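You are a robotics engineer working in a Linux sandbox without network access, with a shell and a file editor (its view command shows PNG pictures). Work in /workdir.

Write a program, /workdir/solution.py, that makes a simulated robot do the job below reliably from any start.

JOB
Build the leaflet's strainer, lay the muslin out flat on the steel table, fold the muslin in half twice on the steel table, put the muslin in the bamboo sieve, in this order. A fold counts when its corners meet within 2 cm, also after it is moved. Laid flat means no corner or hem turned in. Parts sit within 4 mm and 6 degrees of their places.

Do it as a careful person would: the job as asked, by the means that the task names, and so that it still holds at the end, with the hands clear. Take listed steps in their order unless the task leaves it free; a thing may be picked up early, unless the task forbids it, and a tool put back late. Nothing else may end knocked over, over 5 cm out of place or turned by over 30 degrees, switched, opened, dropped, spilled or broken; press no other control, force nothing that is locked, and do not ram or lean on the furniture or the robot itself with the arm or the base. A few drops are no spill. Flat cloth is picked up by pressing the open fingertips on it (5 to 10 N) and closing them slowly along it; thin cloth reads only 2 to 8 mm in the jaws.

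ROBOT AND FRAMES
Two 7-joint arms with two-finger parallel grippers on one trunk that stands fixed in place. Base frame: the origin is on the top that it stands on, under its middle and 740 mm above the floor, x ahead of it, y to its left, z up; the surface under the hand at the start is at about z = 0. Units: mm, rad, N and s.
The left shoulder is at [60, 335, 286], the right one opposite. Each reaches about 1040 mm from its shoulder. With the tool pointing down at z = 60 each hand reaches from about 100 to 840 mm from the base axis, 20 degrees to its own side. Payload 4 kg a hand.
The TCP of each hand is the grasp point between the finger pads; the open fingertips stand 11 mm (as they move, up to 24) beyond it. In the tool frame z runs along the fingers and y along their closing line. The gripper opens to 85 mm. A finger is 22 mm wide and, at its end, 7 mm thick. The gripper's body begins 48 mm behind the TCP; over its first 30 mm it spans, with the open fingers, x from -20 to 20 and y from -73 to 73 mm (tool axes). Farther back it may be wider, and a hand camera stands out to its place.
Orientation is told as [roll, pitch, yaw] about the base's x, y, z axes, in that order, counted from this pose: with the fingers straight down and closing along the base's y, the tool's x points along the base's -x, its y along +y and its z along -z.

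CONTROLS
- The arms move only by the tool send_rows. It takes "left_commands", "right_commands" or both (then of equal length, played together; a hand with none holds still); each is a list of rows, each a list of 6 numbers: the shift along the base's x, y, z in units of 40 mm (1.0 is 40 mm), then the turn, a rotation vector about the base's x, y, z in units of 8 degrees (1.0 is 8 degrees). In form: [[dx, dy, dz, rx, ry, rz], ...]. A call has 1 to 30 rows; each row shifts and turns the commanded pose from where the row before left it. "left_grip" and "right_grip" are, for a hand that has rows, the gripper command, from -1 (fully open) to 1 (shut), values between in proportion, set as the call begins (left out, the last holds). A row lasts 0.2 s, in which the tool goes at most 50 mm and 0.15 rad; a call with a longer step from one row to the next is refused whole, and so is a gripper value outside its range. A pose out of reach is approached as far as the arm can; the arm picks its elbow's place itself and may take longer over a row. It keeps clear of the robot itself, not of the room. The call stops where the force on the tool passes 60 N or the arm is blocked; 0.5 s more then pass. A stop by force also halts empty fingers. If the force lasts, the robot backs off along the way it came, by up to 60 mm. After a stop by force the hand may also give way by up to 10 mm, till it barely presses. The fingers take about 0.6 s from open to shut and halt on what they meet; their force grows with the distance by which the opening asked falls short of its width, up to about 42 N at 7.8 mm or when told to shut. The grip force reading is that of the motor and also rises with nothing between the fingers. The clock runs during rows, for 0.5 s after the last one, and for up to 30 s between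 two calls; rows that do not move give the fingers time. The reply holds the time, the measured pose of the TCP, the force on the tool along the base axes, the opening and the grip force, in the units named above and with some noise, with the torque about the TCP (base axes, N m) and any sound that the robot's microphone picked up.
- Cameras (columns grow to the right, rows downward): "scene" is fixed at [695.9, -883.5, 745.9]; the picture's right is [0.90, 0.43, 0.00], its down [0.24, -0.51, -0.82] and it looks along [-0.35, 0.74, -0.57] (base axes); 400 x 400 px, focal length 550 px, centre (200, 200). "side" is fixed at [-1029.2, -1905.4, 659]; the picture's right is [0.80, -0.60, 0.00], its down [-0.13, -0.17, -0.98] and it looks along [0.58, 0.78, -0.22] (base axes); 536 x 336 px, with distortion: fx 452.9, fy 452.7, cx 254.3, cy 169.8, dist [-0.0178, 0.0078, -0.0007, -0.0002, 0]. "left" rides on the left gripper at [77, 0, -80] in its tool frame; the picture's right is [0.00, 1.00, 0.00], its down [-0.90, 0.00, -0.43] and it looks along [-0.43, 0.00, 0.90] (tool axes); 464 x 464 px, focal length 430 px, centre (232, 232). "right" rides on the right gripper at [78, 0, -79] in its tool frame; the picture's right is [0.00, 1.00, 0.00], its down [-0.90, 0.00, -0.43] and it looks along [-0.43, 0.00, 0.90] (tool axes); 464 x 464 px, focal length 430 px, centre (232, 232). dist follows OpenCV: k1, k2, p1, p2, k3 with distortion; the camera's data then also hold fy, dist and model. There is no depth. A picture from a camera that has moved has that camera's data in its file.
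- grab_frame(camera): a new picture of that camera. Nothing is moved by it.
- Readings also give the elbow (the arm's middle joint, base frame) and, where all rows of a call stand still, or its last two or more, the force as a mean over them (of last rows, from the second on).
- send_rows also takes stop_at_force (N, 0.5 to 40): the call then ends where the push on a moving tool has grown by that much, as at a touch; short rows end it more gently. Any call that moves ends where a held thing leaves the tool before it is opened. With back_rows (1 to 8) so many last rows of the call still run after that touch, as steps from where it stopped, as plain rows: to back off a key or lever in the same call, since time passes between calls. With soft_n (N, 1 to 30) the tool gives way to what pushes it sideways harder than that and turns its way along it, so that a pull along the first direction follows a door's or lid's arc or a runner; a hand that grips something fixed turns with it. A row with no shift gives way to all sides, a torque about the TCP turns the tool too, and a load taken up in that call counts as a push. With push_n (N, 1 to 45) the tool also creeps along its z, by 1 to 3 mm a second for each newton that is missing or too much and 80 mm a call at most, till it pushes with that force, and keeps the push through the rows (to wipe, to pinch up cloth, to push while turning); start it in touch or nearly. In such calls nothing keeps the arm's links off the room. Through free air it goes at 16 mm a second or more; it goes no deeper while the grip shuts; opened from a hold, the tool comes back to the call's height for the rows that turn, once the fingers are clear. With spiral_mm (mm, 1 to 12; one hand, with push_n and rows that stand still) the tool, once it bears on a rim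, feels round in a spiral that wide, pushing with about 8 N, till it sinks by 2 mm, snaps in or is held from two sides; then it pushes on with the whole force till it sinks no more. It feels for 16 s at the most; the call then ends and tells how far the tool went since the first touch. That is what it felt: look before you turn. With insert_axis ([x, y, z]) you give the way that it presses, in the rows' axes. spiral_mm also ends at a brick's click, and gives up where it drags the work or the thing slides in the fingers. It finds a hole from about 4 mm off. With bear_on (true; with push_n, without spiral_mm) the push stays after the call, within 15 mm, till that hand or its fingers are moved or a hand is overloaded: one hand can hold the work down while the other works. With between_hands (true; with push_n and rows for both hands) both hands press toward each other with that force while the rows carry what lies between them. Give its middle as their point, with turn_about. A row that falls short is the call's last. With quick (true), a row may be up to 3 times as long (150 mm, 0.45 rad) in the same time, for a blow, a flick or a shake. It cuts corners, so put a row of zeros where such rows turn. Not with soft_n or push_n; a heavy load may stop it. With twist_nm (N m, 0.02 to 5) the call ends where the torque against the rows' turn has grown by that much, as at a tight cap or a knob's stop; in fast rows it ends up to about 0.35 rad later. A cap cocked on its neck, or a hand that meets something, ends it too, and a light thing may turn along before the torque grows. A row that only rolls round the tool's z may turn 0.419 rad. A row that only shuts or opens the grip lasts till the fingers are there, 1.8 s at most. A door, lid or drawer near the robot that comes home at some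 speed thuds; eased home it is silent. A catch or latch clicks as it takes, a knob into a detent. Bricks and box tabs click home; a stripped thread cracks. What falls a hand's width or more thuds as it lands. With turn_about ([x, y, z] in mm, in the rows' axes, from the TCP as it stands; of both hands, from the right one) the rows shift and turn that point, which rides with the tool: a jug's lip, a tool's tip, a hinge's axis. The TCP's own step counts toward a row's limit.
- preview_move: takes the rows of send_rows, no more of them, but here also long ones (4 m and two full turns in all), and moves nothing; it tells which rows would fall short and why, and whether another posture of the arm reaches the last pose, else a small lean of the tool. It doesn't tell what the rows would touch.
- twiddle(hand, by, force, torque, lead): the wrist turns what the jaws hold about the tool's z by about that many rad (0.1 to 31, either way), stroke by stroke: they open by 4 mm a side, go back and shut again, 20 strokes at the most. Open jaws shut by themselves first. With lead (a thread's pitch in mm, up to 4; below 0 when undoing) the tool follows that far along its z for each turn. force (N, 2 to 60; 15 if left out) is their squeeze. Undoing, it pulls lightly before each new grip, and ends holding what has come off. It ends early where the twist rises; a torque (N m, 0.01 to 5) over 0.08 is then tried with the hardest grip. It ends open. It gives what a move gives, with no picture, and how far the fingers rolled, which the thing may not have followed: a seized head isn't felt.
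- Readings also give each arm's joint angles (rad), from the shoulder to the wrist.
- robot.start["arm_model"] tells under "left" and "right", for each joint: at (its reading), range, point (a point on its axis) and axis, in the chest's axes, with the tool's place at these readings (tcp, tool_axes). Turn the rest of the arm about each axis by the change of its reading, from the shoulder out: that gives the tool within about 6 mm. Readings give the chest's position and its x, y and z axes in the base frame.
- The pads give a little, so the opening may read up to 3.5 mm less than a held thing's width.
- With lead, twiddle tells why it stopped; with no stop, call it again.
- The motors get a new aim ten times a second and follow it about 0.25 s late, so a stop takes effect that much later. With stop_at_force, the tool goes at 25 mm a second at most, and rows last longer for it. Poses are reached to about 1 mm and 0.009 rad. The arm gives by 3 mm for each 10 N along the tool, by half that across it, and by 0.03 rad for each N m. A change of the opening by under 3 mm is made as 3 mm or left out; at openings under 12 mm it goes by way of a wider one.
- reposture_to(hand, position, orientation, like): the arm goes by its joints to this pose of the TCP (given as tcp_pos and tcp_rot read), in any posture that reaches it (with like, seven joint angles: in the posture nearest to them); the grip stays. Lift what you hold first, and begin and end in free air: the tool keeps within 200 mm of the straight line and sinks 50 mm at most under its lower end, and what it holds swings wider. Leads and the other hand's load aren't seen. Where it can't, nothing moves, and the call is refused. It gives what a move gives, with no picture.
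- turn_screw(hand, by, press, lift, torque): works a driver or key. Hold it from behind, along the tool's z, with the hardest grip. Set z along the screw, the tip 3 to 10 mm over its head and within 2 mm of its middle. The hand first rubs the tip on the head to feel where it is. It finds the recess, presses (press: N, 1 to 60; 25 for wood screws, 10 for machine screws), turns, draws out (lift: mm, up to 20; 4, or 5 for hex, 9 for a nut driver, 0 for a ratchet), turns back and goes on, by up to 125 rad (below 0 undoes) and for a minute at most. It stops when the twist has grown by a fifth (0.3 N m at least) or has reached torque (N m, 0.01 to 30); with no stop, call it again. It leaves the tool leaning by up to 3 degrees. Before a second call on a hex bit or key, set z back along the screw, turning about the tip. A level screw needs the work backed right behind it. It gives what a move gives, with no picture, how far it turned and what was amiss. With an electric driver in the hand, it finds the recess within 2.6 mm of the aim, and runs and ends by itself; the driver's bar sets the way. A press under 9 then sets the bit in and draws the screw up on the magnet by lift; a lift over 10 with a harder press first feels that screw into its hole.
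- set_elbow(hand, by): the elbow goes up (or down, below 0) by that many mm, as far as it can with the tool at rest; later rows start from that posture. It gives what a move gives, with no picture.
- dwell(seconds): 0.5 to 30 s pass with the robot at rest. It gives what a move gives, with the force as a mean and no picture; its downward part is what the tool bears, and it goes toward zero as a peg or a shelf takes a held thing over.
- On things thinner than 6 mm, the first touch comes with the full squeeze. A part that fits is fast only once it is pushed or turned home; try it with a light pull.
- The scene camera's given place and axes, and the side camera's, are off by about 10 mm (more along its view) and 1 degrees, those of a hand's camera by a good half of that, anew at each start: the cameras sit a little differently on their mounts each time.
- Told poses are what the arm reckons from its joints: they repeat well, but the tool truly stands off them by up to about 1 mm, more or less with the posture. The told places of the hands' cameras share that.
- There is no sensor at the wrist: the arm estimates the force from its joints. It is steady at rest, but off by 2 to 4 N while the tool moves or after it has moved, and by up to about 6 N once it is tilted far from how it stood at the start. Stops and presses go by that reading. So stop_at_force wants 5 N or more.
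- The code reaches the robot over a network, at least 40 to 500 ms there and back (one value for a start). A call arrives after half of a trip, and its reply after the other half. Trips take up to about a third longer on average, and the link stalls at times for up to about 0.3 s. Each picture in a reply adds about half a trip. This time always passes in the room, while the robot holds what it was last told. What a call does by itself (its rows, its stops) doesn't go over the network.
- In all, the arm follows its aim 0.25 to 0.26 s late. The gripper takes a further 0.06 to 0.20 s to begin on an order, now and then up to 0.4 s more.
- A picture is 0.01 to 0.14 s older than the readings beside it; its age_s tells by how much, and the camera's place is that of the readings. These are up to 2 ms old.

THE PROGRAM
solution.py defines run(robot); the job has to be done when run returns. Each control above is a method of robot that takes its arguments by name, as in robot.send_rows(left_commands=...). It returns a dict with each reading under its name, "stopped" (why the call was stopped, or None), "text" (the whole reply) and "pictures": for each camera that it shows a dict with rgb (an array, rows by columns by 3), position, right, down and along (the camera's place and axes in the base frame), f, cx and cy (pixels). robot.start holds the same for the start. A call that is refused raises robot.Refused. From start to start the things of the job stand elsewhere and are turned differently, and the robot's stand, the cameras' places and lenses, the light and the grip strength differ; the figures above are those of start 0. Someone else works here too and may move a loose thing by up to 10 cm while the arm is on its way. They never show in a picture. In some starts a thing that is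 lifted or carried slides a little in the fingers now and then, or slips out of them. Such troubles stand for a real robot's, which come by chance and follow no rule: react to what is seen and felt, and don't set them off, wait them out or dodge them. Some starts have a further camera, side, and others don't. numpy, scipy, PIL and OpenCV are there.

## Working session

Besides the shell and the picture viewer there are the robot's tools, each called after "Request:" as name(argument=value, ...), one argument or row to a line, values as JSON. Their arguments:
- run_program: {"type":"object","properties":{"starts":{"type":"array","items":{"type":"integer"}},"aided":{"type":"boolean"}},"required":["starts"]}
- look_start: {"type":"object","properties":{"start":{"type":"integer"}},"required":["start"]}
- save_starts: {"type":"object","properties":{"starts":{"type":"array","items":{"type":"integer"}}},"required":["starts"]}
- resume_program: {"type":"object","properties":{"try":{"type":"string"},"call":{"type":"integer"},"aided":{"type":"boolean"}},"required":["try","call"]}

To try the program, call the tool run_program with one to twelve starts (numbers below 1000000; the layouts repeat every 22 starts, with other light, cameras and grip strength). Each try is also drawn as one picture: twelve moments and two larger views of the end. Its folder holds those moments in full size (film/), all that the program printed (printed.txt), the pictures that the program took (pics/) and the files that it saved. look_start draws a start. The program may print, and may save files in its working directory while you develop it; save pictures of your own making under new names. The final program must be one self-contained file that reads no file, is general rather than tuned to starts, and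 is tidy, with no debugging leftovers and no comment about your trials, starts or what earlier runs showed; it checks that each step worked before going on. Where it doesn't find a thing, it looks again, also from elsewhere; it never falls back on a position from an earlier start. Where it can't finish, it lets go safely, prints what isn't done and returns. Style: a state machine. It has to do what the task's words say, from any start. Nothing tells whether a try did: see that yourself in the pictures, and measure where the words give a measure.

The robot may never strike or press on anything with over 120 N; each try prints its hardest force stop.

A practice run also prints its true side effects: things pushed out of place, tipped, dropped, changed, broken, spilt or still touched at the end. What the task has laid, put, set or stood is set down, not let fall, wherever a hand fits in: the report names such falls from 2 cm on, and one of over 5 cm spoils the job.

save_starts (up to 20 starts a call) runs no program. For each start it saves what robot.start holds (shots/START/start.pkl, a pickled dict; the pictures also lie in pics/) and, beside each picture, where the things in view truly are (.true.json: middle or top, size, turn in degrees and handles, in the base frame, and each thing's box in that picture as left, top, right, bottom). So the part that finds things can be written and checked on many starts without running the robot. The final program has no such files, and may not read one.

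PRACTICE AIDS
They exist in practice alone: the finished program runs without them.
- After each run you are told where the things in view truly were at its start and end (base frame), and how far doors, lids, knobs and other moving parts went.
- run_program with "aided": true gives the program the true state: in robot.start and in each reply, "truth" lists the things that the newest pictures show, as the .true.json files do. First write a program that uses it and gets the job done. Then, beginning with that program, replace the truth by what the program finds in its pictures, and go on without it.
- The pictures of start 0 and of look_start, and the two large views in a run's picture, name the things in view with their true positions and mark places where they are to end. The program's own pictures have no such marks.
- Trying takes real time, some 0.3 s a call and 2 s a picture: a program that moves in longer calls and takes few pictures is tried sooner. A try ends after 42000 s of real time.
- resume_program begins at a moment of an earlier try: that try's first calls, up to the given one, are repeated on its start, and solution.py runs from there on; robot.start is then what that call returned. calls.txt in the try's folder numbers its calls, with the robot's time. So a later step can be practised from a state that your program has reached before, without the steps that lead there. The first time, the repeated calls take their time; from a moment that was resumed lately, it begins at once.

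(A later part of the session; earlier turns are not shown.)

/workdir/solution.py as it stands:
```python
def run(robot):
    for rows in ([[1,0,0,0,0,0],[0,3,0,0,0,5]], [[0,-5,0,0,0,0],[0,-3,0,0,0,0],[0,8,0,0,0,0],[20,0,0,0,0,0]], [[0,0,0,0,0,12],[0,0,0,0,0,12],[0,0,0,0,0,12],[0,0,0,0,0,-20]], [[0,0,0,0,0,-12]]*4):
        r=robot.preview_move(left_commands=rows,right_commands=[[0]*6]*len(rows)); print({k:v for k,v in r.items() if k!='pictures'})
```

```bash
cd /workdir && ls && cat tools/mk.sh tools/final.sh tmp/r_full.py && wc -l src/*
```

```text
log.txt
parts
pics
runs
shots
solution.py
src
start0
tmp
tools
#!/bin/bash
cd /workdir; cat src/[1-7]*.py src/shim.py "$@" > solution.py; python3 -c "import solution"
#!/bin/bash
cd /workdir; cat src/[1-7]*.py | grep -Ev '^\s*(note|snap|rel|keep)\(' > solution.py; python3 -c "import solution"; python3 -m pyflakes solution.py 2>/dev/null; grep -nE "\b(note|snap|rel|keep|true)\(|V\[" solution.py; wc solution.py
def run(robot):
  try:
    k=int(np.sum(robot.start['pictures']['scene']['rgb'][::50,::50]))
    var=dict(); V.update(var); note('VAR',var)
    job=Job(Spy(robot)); a,f,n=job.states[State.ASSESS]
    def assess():
        s=a(); M=job.muslin
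        if time.time()-_T0>(5500 if M.folds==0 else 6800): print('TIME LIMIT'); return State.DONE
        return s
    job.states[State.ASSESS]=(assess,f,70); job.run()
  except Exception as e: note(traceback.format_exc()); print('EXC',e)
   114 src/10_geometry.py
   321 src/20_vision.py
   198 src/30_outline.py
   364 src/40_motion.py
   319 src/50_strainer.py
   279 src/60_courses.py
   551 src/65_muslin.py
   174 src/70_job.py
    50 src/shim.py
  2370 total
```

```bash
cd /workdir && cat src/65_muslin.py
```

```text
# ---------------------------------------------------------------- the muslin

# The least cover, the deepest dent and the greatest shortfall of flat cloth that has been smoothed so many times.
# Corners that only curl up look a little blunt, and creases draw it in, however often it is stroked.
NEATNESS = ((0.915, 12.5, 16), (0.915, 14, 21), (0.905, 16, 26), (0.895, 16, 26), (0.895, 16, 26), (0.885, 17, 30))


class OutOfReach(Setback):
    """The muslin lies where the hands cannot work on it."""


class Muslin:
    """Spreads, folds and carries the muslin."""

    def __init__(self, arms, room):
        self.arms, self.room = arms, room
        self.lanes = lanes_in(room)
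        self.place, self.outline, self.top_view = min(self.lanes)[2], None, None
        self.folds = 0
        self.facing = 0.0                       # the heading of the side that was last held
        self.loose = 4                          # where the folded muslin's corners lie, in eighths of a turn from there
        self.flaws = []                         # how rumpled it was before each smoothing since it was last put down
        self.tried, self.hoped = [], 0.0        # where it was last held, and the cover that should have come of it
        self.squarings = self.presses = 0       # how often its corners were squared and pressed since the last fold
        self.short_bites = 0                    # how often the fingers have missed one of them
        self.bite, self.push = BITE, 7          # how deep the fingers take them, and how hard they press in a slide
        self.smoothings = self.shifts = self.misses = self.unfoldings = 0

    # ---- looking

    def glance(self, place):
        """A view from each hand, looking back towards the robot, where the steel mirrors least."""
        place = np.clip(place, (230, -90), (420, 170))
        return self.arms.look_from({
            hand: self.arms.viewpoint(hand, at_height(place + [-15, 50 * SIDE[hand]], 0), 560,
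                                      [180 + 35 * SIDE[hand]], (20, 28)) for hand in HANDS})

    def look(self):
        """Finds the outline, and looks from elsewhere for as long as that shows more of it."""
        views, place, unseen = [], self.place, np.inf
        for elsewhere in ((330, -60), (330, 260), (200, 60), None):
            views += self.glance(place)
            self.outline, place = find_cloth(views, self.room), elsewhere
            if self.outline is not None:
                if not 12 <= len(self.outline.hidden) < unseen - 8:
                    break
                place, unseen = self.outline.hidden.mean(axis=0), len(self.outline.hidden)
        if self.outline is None:
            raise Setback("the muslin is not in view on the table")
        self.place = self.outline.middle
        a, b, c, d = self.outline.corners if self.cover > 0.8 else self.outline.box
        self.facing += wrap(heading(b + c - a - d) + 90 - self.facing, 180 if self.folds == 1 else 90)
        note('LOOK', len(views), round(self.outline.area / HEM ** 2, 2), self.outline.sides, self.outline.dents, self.place, true('muslin'))

    def check_edges(self, hands, places):
        """Makes sure, from close by, that the muslin's edges still run through these places."""
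        views = [self.arms.look(hand) for hand in hands]
        for place in places:
            outward = unit(place - self.place)
            found = [hem_beyond(view, place + aside * across(outward), outward, 28) for view in views for aside in (-45, 0, 45)]
            note('hems', found)
            if not any(beyond is not None and abs(beyond) < 9 for beyond in found) and not self.misses:
                self.misses += 1
                raise Setback("the muslin's edge is not where it was")

    def towards(self, eighths):
        return direction(self.facing + 45 * eighths)

    @property
    def stack(self):
        return STACKS[self.folds]

    @property
    def cover(self):
        """The area that it covers, as a share of what it should."""
        return self.outline.area / np.prod(self.stack.size)

    @property
    def flaw(self):
        return np.maximum([*self.outline.dents - 8, *shortfall(self.outline) - 10], 0).sum()

    def is_in_shape(self):
        """Whether it lacks no more than smoothing."""
        if self.cover < 0.8 or self.outline.area < 0.88 * self.outline.size.prod():
            return False
        return (self.outline.sides < np.tile(self.stack.size, 2) + 18 + 30 * bool(self.folds)).all()

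    @property
    def excess(self):
        """By how much each side is too long. Corners that do not meet add half their distance to the sides between them."""
        ends = self.outline.extremes
        return length(np.roll(ends, -1, axis=0) - ends) - np.tile(self.stack.size, 2)

    @property
    def fanning(self):
        """How far one corner is drawn out, as it is by layers that fan out there."""
        pairs = self.excess + np.roll(self.excess, 1)
        return (pairs - np.roll(pairs, 2) / 2).max()

    @property
    def loose_corner(self):
        return max(self.outline.extremes, key=self.towards(self.loose).dot)

    @property
    def bluntness(self):
        """How wide the tip at the loose corner is. Corners that lie side by side widen it."""
        return 2 * ((self.loose_corner - self.outline.points) @ unit(self.loose_corner - self.place)).min()

    @property
    def unevenness(self):
        """The worst sign that the twice folded muslin's corners do not meet."""
        note('EXCESS', self.excess, self.fanning, self.bluntness)
        return max(self.excess.max(), self.fanning - 4, self.bluntness)

    @property
    def slack(self):
        """The checks on a fold keep a margin of safety, which is given up bit by bit if fold after fold fails them."""
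        return np.clip(1.5 * (self.unfoldings - 1), 0, 6)

    def is_halved(self):
        note('EXCESS', self.excess)
        return max(self.excess[1::2].max() - 7.5, self.excess.max() - 14) < self.slack / 2

    def is_quartered(self):
        """Whether all four corners meet. A second squaring costs little, so the first has to do better."""
        return (self.unevenness < (13.5 + self.slack if self.squarings > 1 else 11) and self.short_bites < 2
                and self.outline.dents.max() < 23 + self.slack and self.corner_gap() < 20 + self.slack / 2)

    def corner_gap(self):
        """How far apart the folded muslin's corners are. In a low view across it, those that stand up seem to lie farther out."""
        corner = self.loose_corner
        outward = unit(corner - self.place)
        self.arms.park("right")
        view = self.arms.look_at("left", at_height(corner - 20 * outward, 0), 360, heading(outward) + np.array([0, 25]), [58])
        eye = view.camera()[0]
        edges = sharp_edges(view, Grid(tuple(corner - 60), (corner[0] + 60, min(corner[1] + 60, self.room.left_edge - 8)), 1.0))
        real = ((self.outline.points - eye[:2]) @ outward).max()
        seeming = np.max((edges - eye[:2]) @ outward - 3.5, initial=real)
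        note('RISE', eye[2] * (1 - real / seeming), len(edges), np.hypot(eye[2] * (1 - real / seeming), 6 + 0.7 * self.fanning))
        return np.hypot(eye[2] * (1 - real / seeming), 6 + 0.7 * self.fanning)

    def is_neat(self):
        """Whether no corner or hem is turned in."""
        cover, dent, short = NEATNESS[min(self.smoothings, len(NEATNESS) - 1)]
        return self.cover > cover and self.outline.dents.max() <= dent and shortfall(self.outline).max() <= short

    def yields_to_smoothing(self):
        return len(self.flaws) < 2 or len(self.flaws) < 5 and self.flaw < self.flaws[-1] - 6

    def yields_to_squaring(self):
        return self.squarings < 3 and self.short_bites < 2 and self.unevenness < 33 + self.slack - 9 * self.squarings

    def look_into(self, sieve):
        """Tells whether there is cloth in the sieve, and keeps its outline."""
        self.arms.park("left")
        self.top_view = self.arms.look_at("right", sieve.pose[:3], 370, [270], [0])
        self.outline = find_cloth_in(sieve, self.top_view)
        note('END', self.outline and (self.cover, self.excess), true('muslin'))
        return self.outline is not None

    def lies_folded_in(self, sieve):
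        """Whether it is still square, with its top corner neither doubled over nor standing off the others."""
        reach = np.abs(to_local(sieve.pose, at_height(self.outline.points, sieve.pose[2]))).max()
        if not (self.folds == 2 and reach < 106 and 0.75 < self.cover < 1.15 and self.excess.max() < 16 + self.slack):
            return False
        self.place, self.facing = self.outline.middle, wrap(sieve.pose[YAW], 90) + 135 - 45 * self.loose
        corner, outward = at_height(self.loose_corner, sieve.pose[2] + 4), self.towards(self.loose)
        note('SHADE', shade_behind(self.top_view, corner - [*self.bluntness / 2 * outward, -8], outward))
        if shade_behind(self.top_view, corner - [*self.bluntness / 2 * outward, -8], outward) > 0.115 + self.slack / 100:
            return False
        views = [self.arms.look_at("right", corner - [*20 * outward, -8], 290, [heading(outward)], [tilt]) for tilt in (50, 70)]
        note('TIP', tip_height(views, corner, outward), self.bluntness)
        return np.hypot(tip_height(views, corner, outward) - 1, max(self.bluntness, 10)) < 20 + self.slack / 2

    # ---- handling

    def follow(self, course, step=30, within=18, **options):
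        touched = self.arms.move({hand: [poses[hand] for poses in course] for hand in course[0]}, step=step, **options)
        if not touched:
            self.arms.check_arrival(course[-1], within)
        return touched

    def carry(self, course, first, last, step):
        """Follows part of a course. If a hand has lost the cloth, takes it back to where the course began."""
        arms = self.arms
        try:
            self.follow(course[first:last], step)
            if min(map(arms.opening, course[0])) < 0.4:
                raise Slipped("the muslin is not between the fingers")
        except Setback:
            reached = np.argmin([sum(length(p - arms.pose(hand)) for hand, p in poses.items()) for poses in course[:last]])
            back = course[reached:0:-1] + [raised(course[0], 5)]
            self.follow(back, step, despite_slips=True)
            self.let_go(course[0])
            self.misses += 1
            raise

    def hover(self, poses, opening):
        self.arms.travel(raised(poses, 85), opening)

    def pinch(self, poses, gathered=None):
        """Presses the open fingertips on the cloth, gathers it between the hands if asked to, and closes them along it."""
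        arms = self.arms
        arms.move({hand: placed(p, pose(z=self.stack.skim + 3.5)) for hand, p in poses.items()}, step=20, rest=2)
        note('off', [fingertips(arms.pose(h)) - fingertips(p) for h, p in poses.items()])
        arms.shift(poses, (0, 0, 0), rest=7, push_n=9)
        note('off', [fingertips(arms.pose(h)) - fingertips(p) for h, p in poses.items()])
        if gathered and length(span_of(gathered) - span_of(poses)) > 8:
            arms.move({hand: arms.pose(hand) + gathered[hand] - poses[hand] for hand in HANDS}, step=8, push_n=9)
        arms.grip(poses, 0, push_n=9)
        note('pinched', [arms.opening(h) for h in poses], [fingertips(arms.pose(h)) - fingertips(p) for h, p in poses.items()])

    def clamp(self, hand, p):
        """Takes the corners that jut over the table's edge between the level fingers, and feels whether all four are there.

        The lower finger scoops them up, and from then on the fingers only go outward, so that none is doubled over.
        """
        def at(deeper, higher):
            return placed(p, pose(z=-deeper)) + pose(z=higher)

        arms = self.arms
        arms.travel({hand: at(-40, 130)}, 62)
        arms.move({hand: at(-40, -8)}, step=25, rest=2)
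        arms.move({hand: at(fingertips(p)[1] - self.room.left_edge + 3, -8)}, step=8, stop_at_force=9)
        for opening in (62, 46, 30, 16):
            arms.move({hand: at(2.5 + opening / 7.5, opening / 2 - 8)}, step=5, grips={hand: opening})
        arms.move({hand: p}, step=3)
        arms.grip([hand], 0, rest=1)
        note('pinched', [arms.opening(hand)], self.bite)
        snap(arms, 'c', [hand])
        if not FOUR_LAYERS[0] - self.slack / 20 < arms.opening(hand) < FOUR_LAYERS[1] + self.slack / 20:
            arms.grip([hand], 30, rest=1)
            arms.move({hand: [at(-40, 0), at(-40, 200)]}, step=25)
            self.short_bites, self.bite = self.short_bites + 1, min(self.bite + 1.5, BITE + 5)
            raise Setback("the fingers do not feel four layers at the corner")

    def let_go(self, poses, by=(0, 0, 20), opening=PINCH_OPENING):
        """Opens the fingers, draws them out of the cloth by this shift, and lifts them."""
        self.arms.grip(poses, opening)
        self.arms.shift(poses, by, step=8, rest=0)
        self.arms.shift(poses, (0, 0, 70), step=25, rest=0)
        self.flaws = []

    def slide(self, options, opening=WIDE_OPEN):
        """Slides the muslin under spread fingertips through the easiest of these paths, each given after its cost."""
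        best, plan = 4.0, None
        for extra, path in options:
            cost, course = plan_line(self.room, [[p] for p in path], IN_A_SLIDE, best - extra, ONE_HANDED)
            if course:
                best, plan = cost + extra, course
        note('SLIDE', best, plan)
        if plan is None:
            raise OutOfReach("the muslin cannot be slid that way")
        (hand,) = plan[0]
        self.arms.drag(hand, [poses[hand] + pose(z=2.5 * self.folds - 10.5) for poses in plan], opening, self.push)
        change = plan[-1][hand] - plan[0][hand]
        self.place, self.facing = self.place + change[:2], self.facing + 0.8 * change[YAW]

    def shift(self):
        """Draws it to a lane that suits the way it lies, or else a little way aside; a single layer by its leading edge."""
        yaw, rim = heading(self.outline.box[1] - self.outline.box[0]), self.outline.points
        home = min(lane for lane in self.lanes if abs(wrap(lane[1] - yaw, 90)) <= 8 or not self.is_in_shape())[2] - self.place
        ways = [home] * (not self.misses) + [home + 45 * direction(270 + 135 * (self.shifts + k)) for k in range(8)]
        way = max(ways, key=lambda way: min(25, length(way), self.room.distances(at_height(rim + way, 5)).min(),
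                                            self.room.left_edge - (rim + way)[:, 1].max() - 15))
        self.shifts, self.misses = self.shifts + 1, self.misses + 1
        lead = rim[(unit(rim - self.place) @ way).argmax()] - 35 * unit(way)
        starts = [(share, pose(*lead + share * (self.place - lead), 0, heading(way) + 90)) for share in (0, 0.5, 1)]
        self.slide(((abs(share - bool(self.folds)) + abs(turn) / 90, [start + pose(yaw=turn), start + pose(*way, 0, turn)])
                    for share, start in starts for turn in (0, 45, -45, 90)), WIDE_OPEN if self.is_in_shape() else 24)
< truncated lines 273-295 >
...                best, plan = cost + extra - 0.05, (stroker, holder, course)
        return plan

    def stroke(self, end, outward, run, holds=(), sink=0.0):
        """Holds the cloth down with one hand and brushes outward just over it with the other. Tells whether they could reach."""
        arms, plan = self.arms, self.plan_stroke(end, outward, run, holds)
        if plan is None:
            note('UNREACHED', end, outward)
            return False
        stroker, holder, (first, last) = plan
        arms.travel({hand: p + pose(z=60) for hand, p in first.items()}, 0)
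        arms.move({hand: p + pose(z=self.stack.skim) for hand, p in first.items()}, step=20)
        arms.shift([holder], (0, 0, 0), rest=3, push_n=12, bear_on=True)
        arms.move({stroker: [poses[stroker] + pose(z=self.stack.skim - sink) for poses in (first, last)]},
                  step=5, stop_at_force=9 + 4 * sink)
        note('stroke', arms.readings['stopped'], stroker, first[stroker], arms.pose(stroker) - last[stroker], arms.force(stroker), arms.force(holder))
        arms.shift(HANDS, (0, 0, 60), step=20, grips=dict.fromkeys(HANDS, 14))
        return True

    def smooth(self):
        """Strokes out what is turned in, by turns along the hems and along the diagonals."""
        note('PASS', len(self.flaws))
        self.flaws.append(self.flaw)
        reached = [self.stroke(*stroke) for stroke in strokes_for(self.outline, len(self.flaws) % 2 == 0)]
        if reached and not any(reached):
            self.flaws.pop()
            raise OutOfReach("a corner of the muslin is out of reach")
        self.smoothings += 1

    def square(self):
        """Pats the folded muslin's layers together from both sides of its loose corner, as one squares a pack of cards."""
        arms, rim, outward = self.arms, self.outline.points, unit(self.loose_corner - self.place)
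        front = (rim @ outward).max()
        sides = rim[rim @ outward > front - FINGER_WIDTH] @ across(outward)
        place = (front - FINGER_WIDTH / 2) * outward + (sides.min() + sides.max()) / 2 * across(outward)
        course = plan_line(self.room, [[pose(*place, 0, heading(outward) + 90)]], IN_A_SLIDE, holds=ONE_HANDED)[1]
        note('SQUARE', np.ptp(sides), course)
        if course is None:
            raise OutOfReach("the muslin's corners are out of reach")
        (hand,) = course[0]
        arms.park(OTHER[hand])
        self.hover(course[0], min(np.ptp(sides) + 12, WIDE_OPEN))
        arms.move(raised(course[0], 2), step=20, rest=2)
        arms.shift([hand], (0, 0, 0), rest=7, push_n=5)
        for opening in (22, 38, 13):
            arms.grip([hand], opening, push_n=5, rest=1)
        self.let_go(course[0], opening=2 * FINGER_WIDTH)
        self.squarings += 1

    def press(self):
        """Strokes the folded muslin from its last crease along its open hems, which lays the corners down on each other."""
        corner, crease = self.loose_corner, max(self.outline.extremes, key=self.towards(3 * self.loose).dot)
        way, inward = unit(corner - crease), unit(self.place - (corner + crease) / 2)
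        holds = [crease + 22 * way + inset * inward for inset in (25, 50)]
        if not self.stroke(corner + 5 * way + 25 * inward, way, 67, holds, sink=3):
            raise OutOfReach("the muslin's corners are out of reach")
        self.presses += 1

    # ---- laying out

    def grasps(self):
        """Ways to take hold of what may be the ends of a hem, the likeliest first."""
        outline = self.outline

        def cost(pair):
            tried = sum(length(tip.place - place) < 60 for tip in pair for place in self.tried)
            return hem_cost(outline, *pair) + tried * (0.3 + 0.3 * self.misses + 1.2 * (self.cover < self.hoped))

        if self.is_in_shape():
            order = sorted(range(4), key=lambda k: -outline.corners[[k - 1, k]].sum(axis=0) @ self.towards(0))
            hems = [grasp_hem(np.linspace(*outline.corners[[k - 1, k]], 150)) for k in np.roll(order, -(self.misses // 3))]
            hems = [hem for hem in hems if min(cv2.pointPolygonTest(outline.points, p[:2].tolist(), True) for p in hem.places) > 0]
            if hems:
                return hems
        pairs = sorted((pair for pair in itertools.permutations(outline.tips, 2) if length(pair[0].place - pair[1].place) > 130), key=cost)
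        note('PAIR', [round(cost(pair), 2) for pair in pairs[:3]])
        return [grasp_hem(outline.stretch(a, b)) if self.cover > 0.5 and max(a.angle, b.angle) < 125 and min(a.angle, b.angle) > 60
                else grasp_tips(a, b, 16 + 5 * (self.misses % 3)) for a, b in pairs[:10]]

    def plan_laying(self, grasp, flipped):
        """The easiest way to lift the muslin and lay it in a lane, with the same or the other face up.

        Gives the course up, the course down, and the lane's middle and heading.
        """
        ends = [place.copy() for place in grasp.places[::1 if flipped else -1]]
        start, splay, way = edge_pose(*ends), 180 - grasp.splay if flipped else grasp.splay, (ends[0] - ends[1])[:2]
        span = min(length(way), HEM - 58)
        gathered = [end - pose(*side * unit(way) * (length(way) - span) / 2) for end, side in zip(ends, (1, -1))]
        lifting = [ends, gathered, [end + pose(z=60) for end in gathered]]
        holds = [hold for hold in TWO_HANDED if plan_line(self.room, lifting[:1], grasp.leeway, 2, [hold])[1]]
        for end, side in zip(itertools.chain(*lifting), itertools.cycle((1, -1))):
            end[YAW] = start[YAW] + side * splay + wrap(end[YAW] - start[YAW] - side * splay)
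        best, plan = max(0, min(self.lanes)[0]) + 3, None
        for extra, angle, middle, path in sorted((cost + abs(wrap(lane[0] - start[YAW])) / 300, *lane) for cost, *lane in self.lanes):
            if extra + 0.25 > best:
                break
            *over, lane = trailing(start, middle, angle, path[:1])
            lines = lifting + [line(p, span, splay) for p in (*over, lane)]
            down = trailing(lane, middle, angle, path)[1:]
            cost, course = plan_line(self.room, lines + [line(p, grasp.span, splay) for p in down], grasp.leeway, min(2, best - extra), holds)
            if course:
                best, plan = cost + extra, (course[:-len(path)], course[-len(path):], middle, angle)
        return plan

    def lay_out(self):
        """Lifts the muslin by what may be a hem, draws that taut and lays it out.

        One that is in shape already is flipped, so that corners tucked under it come to lie on top.
        """
        arms, in_shape = self.arms, self.is_in_shape()
        for grasp in self.grasps():
            plan = self.plan_laying(grasp, in_shape or self.cover < 0.5)
            if plan:
                break
        else:
            raise OutOfReach("no hem of the muslin is within reach")
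        up, down, middle, angle = plan
        note('GRASP', grasp.splay, in_shape, 'quick' * (len(down) < 5), angle, middle)
        self.tried, self.hoped = [fingertips(p) for p in up[0].values()], 0.0
        self.misses += 1
        self.hover(up[0], STACKS[0].opening)
        self.pinch(up[0], up[1])
        self.carry(up[1:], 1, 2, 30)
        self.follow(up[3:], 40, np.inf, despite_slips=True)
        if grasp.span > length(span_of(up[-1])) + 8:
            taut = self.follow(down[:1], 3, np.inf, stop_at_force=7, despite_slips=True)
            down = [widened(poses, length(span_of({hand: arms.pose(hand) for hand in HANDS})) - 6 * taut) for poses in down]
            if taut:
                down = plan_course(self.room, [{hand: tip_of(p) for hand, p in poses.items()} for poses in down])[1]
        note('stretch', grasp.span, length(span_of(down[0])), [arms.opening(h) for h in HANDS])
        down = [widened(poses, length(span_of(poses)) - 2) for poses in down[1:]]
        self.follow(down, within=35, despite_slips=True)
        self.tried, self.hoped = [fingertips(p) for p in down[-1].values()], self.cover + 0.1
        self.place, self.facing, self.misses = middle, angle, 0
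        self.let_go(down[-1], (*14 * direction(angle), 30), 24)

    # ---- folding and stowing

    def plan_fold(self):
        """The easiest way to lift the muslin by a line across its middle and lay it in a lane, doubled.

        Gives the course, that line's ends, and the lane's middle and heading.
        """
        options = [(abs(wrap(270 - edge_pose(*ends)[YAW])) / 400 + abs(x - 400) / 500, ends, np.array([x, self.room.left_edge - 125]), 270)
                   for ends in creases_of(self.outline, self.folds) for x in range(310, 431, 30)]
        retry, best, plan = (0, 3, -3, 1.5, -1.5)[self.misses % 5], 4.0, None
        for extra, ends, middle, angle in sorted(options, key=lambda option: option[0]):
            if extra + 0.2 > best:
                break
            start, half = placed(edge_pose(*ends), pose(retry)), length(ends[0] - ends[1]) / 2
            lines = [[placed(p, pose(ahead, side * (half - inset - (p is not start)), roll=-side * lean))
                      for side, (ahead, inset, lean) in zip((1, -1), self.stack.pinches)]
                     for p in (start, start + pose(z=40), *trailing(start, middle, angle, DRAPING))]
            cost, course = plan_line(self.room, lines, IN_A_FOLD, min(2.5, best - extra))
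            if course:
                best, plan = cost + extra, (course, ends, middle, angle)
        note('FOLD', self.folds, best, plan and ([p[3:] for p in plan[0][0].values()], [p[3:] for p in plan[0][-1].values()], plan[1:]))
        return plan

    def fold(self):
        """Lifts the muslin by its middle, so that its halves come to hang edge on edge, and trails them onto the table.

        Fingers that stay far apart are propped on a ridge and do not hold the inner layer: they spread it out again.
        """
        plan = self.plan_fold()
        if plan is None:
            raise OutOfReach("the muslin's middle is out of reach")
        course, ends, middle, angle = plan
        self.hover(course[0], self.stack.opening)
        self.check_edges(HANDS, ends)
        self.pinch(course[0])
        if max(map(self.arms.opening, HANDS)) > PROPPED and self.misses < 2 + 3 * self.folds:
            self.arms.grip(HANDS, self.stack.opening, push_n=9)
            self.arms.shift(HANDS, (0, 0, 70), step=25)
            self.misses += 1
            note('PROPPED')
            return
        snap(self.arms, 'p', course[0])
        self.carry(course, 1, 3, 20)
        snap(self.arms, 'u', course[2])
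        self.carry(course, 3, -3, 30)
        snap(self.arms, 'h', course[-4])
        self.follow(course[-3:], 17, despite_slips=True)
        snap(self.arms, 'l', course[-1])
        self.loose = 4 - self.folds * int(np.sign((ends[0] - ends[1]) @ self.towards(4)))
        self.place, self.facing, self.folds = middle, angle, self.folds + 1
        self.misses = self.squarings = self.presses = self.short_bites = 0
        self.let_go(course[-1], (*20 * direction(angle), 24), 20)
        snap(self.arms, 'r', course[-1])

    def trail_from(self, room, starts, opening):
        """Lifts the muslin with one hand, in the easiest of these poses, and trails it onto the table."""
        best, plan = np.inf, None
        for (extra, angle, middle, _), start in itertools.product(sorted(self.lanes), starts):
            if extra < best:
                path = [start, start + pose(z=60)] + trailing(start, middle, angle, UNFURLING)
                cost, course = plan_line(room, [[p] for p in path], AT_A_TIP, min(2, best - extra), ONE_HANDED)
                if course:
                    best, plan = cost + extra - 0.1, (course, middle, angle)
        note('UNFOLD', best, plan and (plan[0][0], plan[1:]))
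        if plan is None:
            raise OutOfReach("the muslin cannot be lifted from where it lies")
        course, self.place, angle = plan
        self.arms.travel({"right": ASIDE} if "left" in course[0] else {"left": PARKED["left"]})
        self.hover(course[0], opening)
        self.pinch(course[0])
        self.carry(course, 1, 2, 30)
        self.folds, self.smoothings, self.tried, self.hoped = 0, 1, [], 0.0
        self.unfoldings += 1
        self.follow(course[2:], 40, despite_slips=True)
        self.let_go(course[-1], (*14 * direction(angle), 30), 24)

    def unfold(self):
        """Lifts the top layer alone by its corner till the folds fall open."""
        outward = unit(self.towards(self.loose) + self.towards(2) * (self.folds == 1))
        start = pose(*max(self.outline.extremes, key=outward.dot) - 48 * outward, 0, heading(outward))
        self.trail_from(self.room, [start, start + pose(yaw=180)], 30)

    def retrieve(self, sieve):
        """Takes the muslin out of the sieve again."""
        places = to_base(sieve.pose, at_height(Grid((-55, -55), (56, 56), 10).points.reshape(-1, 2), 4))
        place = max(places, key=lambda place: cv2.pointPolygonTest(self.outline.points, place[:2].tolist(), True))
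        self.folds = 0
        self.trail_from(self.room.without(BATTEN, SIEVE), [pose(*place, yaw) for yaw in (0, 90)], 45)

    def bring_to_edge(self):
        """Slides the folded muslin till its loose corner juts over the table's edge, pressing harder where it lags.

        Gives that corner's place.
        """
        before, path = self.outline, slide_to_edge(self.room, self.outline, self.loose_corner)
        start, goal, reach = path[0], path[-1], length(self.loose_corner - before.middle)
        for _ in range(4):
            self.slide_along(path)
            guess = self.facing + 45 * self.loose
            self.look()
            reached = track(before, start, self.outline, guess, self.room.left_edge - 14)
            self.place, self.facing = reached[:2], reached[YAW] - 45 * self.loose
            corner = self.place + reach * direction(reached[YAW])
            note('slid', (reached - goal)[:4], self.push, corner)
            if abs(corner[1] - goal[1] - reach) < 6 and abs(corner[0] - goal[0]) < 25 and abs(wrap(reached[YAW] - 90)) < 12:
                return corner
            path, self.push = [reached, pose(*goal[:3], reached[YAW] + wrap(90 - reached[YAW]))], min(self.push + 4, 15)
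        raise Setback("the muslin has not come to the table's edge")

    def stow(self, sieve):
        """Takes all four corners of the folded muslin at the table's edge, and trails it into the sieve."""
        course = plan_stowing(self.room, self.bring_to_edge() - [0, self.bite], sieve.pose)
        if course is None:
            raise OutOfReach("the folded muslin is out of reach")
        self.arms.travel({"right": ASIDE})
        self.clamp("left", course[0]["left"])
        self.carry(course, 1, 3, 20)
        self.carry(course, 3, -4, 30)
        snap(self.arms, 'o', course[0])
        self.follow(course[-4:], 15, despite_slips=True)
        self.let_go(course[0], 40 * axes_of(course[-1]["left"])[:, 2], 16)
```

```bash
cd /workdir && cat src/70_job.py src/shim.py
```

```text
# ---------------------------------------------------------------- the state machine

State = Enum("State", "SURVEY INSPECT ADD_BATTEN ADD_SIEVE ASSESS LAY_OUT SMOOTH SHIFT TURN FOLD UNFOLD "
                      "SQUARE PRESS CHECK_CORNERS STOW VERIFY RETRIEVE DONE")


class Job:
    """Each state's action gives the next state. A setback leads to the state's fallback, which looks again."""

    def __init__(self, robot):
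        self.robot, self.room = robot, Room()
        self.arms = Arms(robot, self.room)
        self.strainer = Strainer(self.arms, self.room)
        self.muslin = None
        self.built = self.laid_flat = False
        self.after_inspection = State.ASSESS
        # For each state: its action, its fallback, and how often it may be entered.
        self.states = {
            State.SURVEY: (self.survey, State.SURVEY, 3),
            State.INSPECT: (self.inspect, State.INSPECT, 44),
            State.ADD_BATTEN: (self.add_batten, State.INSPECT, 16),
            State.ADD_SIEVE: (self.add_sieve, State.INSPECT, 8),
            State.ASSESS: (self.assess, State.VERIFY, 280),
            State.LAY_OUT: (self.lay_out, State.ASSESS, 50),
            State.SMOOTH: (self.smooth, State.ASSESS, 50),
            State.SHIFT: (self.shift, State.ASSESS, 20),
            State.TURN: (self.turn, State.ASSESS, 20),
            State.FOLD: (self.fold, State.ASSESS, 60),
            State.UNFOLD: (self.unfold, State.ASSESS, 12),
            State.SQUARE: (self.square, State.ASSESS, 40),
            State.PRESS: (self.press, State.ASSESS, 40),
            State.CHECK_CORNERS: (self.check_corners, State.SHIFT, 40),
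            State.STOW: (self.stow, State.VERIFY, 15),
            State.VERIFY: (self.verify, State.VERIFY, 40),
            State.RETRIEVE: (self.retrieve, State.VERIFY, 6)}

    def run(self):
        state, entries = State.SURVEY, Counter()
        while state is not State.DONE:
            action, fallback, limit = self.states[state]
            entries[state] += 1
            if entries[state] > limit:
                break
            note('STATE', state.name)
            try:
                state = action()
            except OutOfReach as setback:
                note('SETBACK', setback)
                print(f"{state.name}: {setback}")
                state = State.SHIFT
            except (Setback, self.robot.Refused, cv2.error) as setback:
                note('SETBACK', setback)
                print(f"{state.name}: {setback}")
                state = fallback
                with suppress(Setback, self.robot.Refused):
                    self.arms.settle()
        with suppress(Setback, self.robot.Refused):
            self.arms.settle()
        print("Done." if state is State.DONE else "Not done: " + ", ".join(self.steps_left()) + ".")

    def steps_left(self):
        steps = {"building the strainer": self.built, "laying the muslin out flat": self.laid_flat,
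                 "folding the muslin twice": self.laid_flat and self.muslin.folds == 2, "putting the muslin in the sieve": False}
        return [step for step, done in steps.items() if not done]

    @property
    def sieve(self):
        return self.strainer.parts[SIEVE][0]

    def survey(self):
        self.strainer.survey()
        return State.INSPECT

    def inspect(self):
        strainer = self.strainer
        strainer.inspect_pan()
        note('pan', strainer.pan.pose, [(p.pose, round(p.match, 2)) for k in SEATS for p in strainer.parts[k]], true('pan'), true('sieve'))
        self.built = not strainer.free_seats(SIEVE)
        if not self.built:
            self.after_inspection = State.VERIFY if self.muslin else State.ASSESS
            return State.ADD_BATTEN if strainer.free_seats(BATTEN) and not strainer.parts[SIEVE] else State.ADD_SIEVE
        self.muslin, strainer.tolerance = self.muslin or Muslin(self.arms, self.room), 4.0
        keep(self)
        return self.after_inspection

    def add_batten(self):
        self.strainer.add(BATTEN)
        return State.INSPECT

    def add_sieve(self):
        self.strainer.add(SIEVE)
        return State.INSPECT

    def assess(self):
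        """Looks at the muslin and chooses what it needs. After a fold that has gone wrong it is laid out anew."""
        muslin = self.muslin
        muslin.look()
        if muslin.outline.points[:, 1].max() > self.room.left_edge - 10:
            return State.SHIFT
        if muslin.folds and muslin.cover < 1.35:
            return self.assess_fold()
        muslin.folds = 0
        if muslin.is_in_shape() and muslin.is_neat():
            self.laid_flat = True
            return State.FOLD
        return State.SMOOTH if muslin.is_in_shape() and muslin.yields_to_smoothing() else State.LAY_OUT

    def assess_fold(self):
        muslin = self.muslin
        if not muslin.is_in_shape() or muslin.folds == 1 and not muslin.is_halved():
            return State.UNFOLD
        if muslin.folds == 1:
            return State.TURN if abs(wrap(muslin.facing - 180)) > 20 else State.FOLD
        if muslin.presses < muslin.squarings:
            return State.PRESS
        return State.CHECK_CORNERS if muslin.squarings > muslin.short_bites else State.SQUARE

    def lay_out(self):
        self.muslin.lay_out()
        return State.ASSESS

    def smooth(self):
        self.muslin.smooth()
        return State.ASSESS

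    def shift(self):
        self.muslin.shift()
        return State.ASSESS

    def turn(self):
        self.muslin.turn()
        return State.ASSESS

    def fold(self):
        self.muslin.fold()
        return State.ASSESS

    def unfold(self):
        self.muslin.unfold()
        return State.ASSESS

    def square(self):
        self.muslin.square()
        return State.ASSESS

    def press(self):
        self.muslin.press()
        return State.ASSESS

    def check_corners(self):
        if not self.muslin.is_quartered():
            return State.SQUARE if self.muslin.yields_to_squaring() else State.UNFOLD
        self.after_inspection = State.STOW
        return State.INSPECT

    def stow(self):
        self.muslin.stow(self.sieve)
        return State.VERIFY

    def verify(self):
        if not self.muslin.look_into(self.sieve):
            return State.ASSESS
        self.after_inspection = State.DONE
        return State.INSPECT if self.muslin.lies_folded_in(self.sieve) else State.RETRIEVE

    def retrieve(self):
        self.muslin.retrieve(self.sieve)
        return State.VERIFY


def run(robot):
    Job(robot).run()

# ---- practice shim
import re, pickle, time, builtins, traceback, sys
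np.set_printoptions(precision=1,suppress=True,linewidth=250)
_f=open('log.txt','w'); _T0=time.time()
class Spy:
    n=0; t=0; truth={}
    def __init__(s,r):
        s.r=r; s.Refused=r.Refused; s.start=r.start
        if 'left_tcp_pos' not in s.start: s.start=r.dwell(seconds=0.5)
        s.last=s.start
    def __getattr__(s,name):
        def call(**k):
            r=getattr(s.r,name)(**k); Spy.n+=1
            if r.get('truth'): Spy.truth=r['truth']
            if name=='grab_frame':
                fr=sys._getframe(1).f_locals.get('self')
                pickle.dump(dict(r,arms={a:b for a,b in s.last.items() if a!='pictures'},mounts=getattr(fr,'mounts',None),casts=getattr(fr,'casts',{})),open(f'p{Spy.n:03d}.pkl','wb'))
            elif 'left_tcp_pos' in r:
                s.last=r; Spy.t=r['t']
                extra=[l for l in r['text'].split('\n') if not l.startswith(('left_','right_','t:','chest','left joints','right joints')) and 'as much as was asked' not in l]
                if extra or name!='send_rows': note('   !',name,str(extra)[:260])
            return r
        return call
def note(*a): builtins.print(f'[{Spy.n} t{Spy.t:.0f} r{time.time()-_T0:.0f}]',*[round(float(x),2) if isinstance(x,(float,np.floating)) else re.sub(r'(\.\d\d)\d+',r'\1',re.sub(r'np.float\d+|array|\n','',str(x))) for x in a],file=_f,flush=True)
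def true(name):
    return [(t['centre'],t['yaw'],t['tilt']) if name!='muslin' else (np.array(t['own_corners'],int).tolist(),t['top_z'],t['lies_open'],sorted(round(float(length(np.subtract(a,b)))) for a,b in itertools.combinations(t['own_corners'],2))) for t in Spy.truth if name in t['name'] and 'centre' in t]
def rel(name,poses,way,corners):
    T=[t['own_corners'] for t in Spy.truth if t['name']=='muslin']
    if not T: return
    C=np.array(T[0]); out=[]
    for h,p in poses.items():
        f=fingertips(p); o=across(way)*np.sign((f-corners.mean(axis=0))@across(way))
        out+=[f"{h[0]}{i}({(q[:2]-f)@way:.0f},{(q[:2]-f)@o:.0f},{q[2]:.0f})" for i,q in enumerate(C) if length(q[:2]-f)<110]
    note('rel',name,*out)
def snap(arms,name,poses):
    if Spy.truth and name in V.get('snap',''):
        for cam in ['scene']*(name!='c')+list(poses):
            arms.robot.grab_frame(camera=cam); T=[t for t in Spy.truth if t['name']=='muslin']
            if T: break
        if T and len(poses)==1:
            f=fingertips(arms.pose(list(poses)[0])); note('snap',name,[(int(c[1]-f[1]),int(c[0]-f[0]),int(c[2])) for c in T[0]['own_corners']])
        if T and len(poses)==2:
            F=edge_pose(fingertips(poses['left']),fingertips(poses['right'])); F[2]=tip_of(poses['left'])[2]*(name in 'uh')
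            if abs(wrap(F[YAW]-270))>90: F[YAW]+=180
            note('snap',name,np.round(to_local(F,T[0]['own_corners'])).astype(int).tolist(),[arms.opening(h) for h in HANDS])
def keep(job):
    arms,S,room=job.arms,job.strainer,job.room; note('BUILT')
    pickle.dump(dict(mounts=arms.mounts,casts=arms.casts,leaflet=S.leaflet.pose,pan=S.pan.pose,sieve=S.parts[SIEVE][0].pose,table=(room.wall,room.right_edge,room.left_edge)),open('state.pk','wb'))
V=dict(flip=0,edge=0.5,press=0)
```

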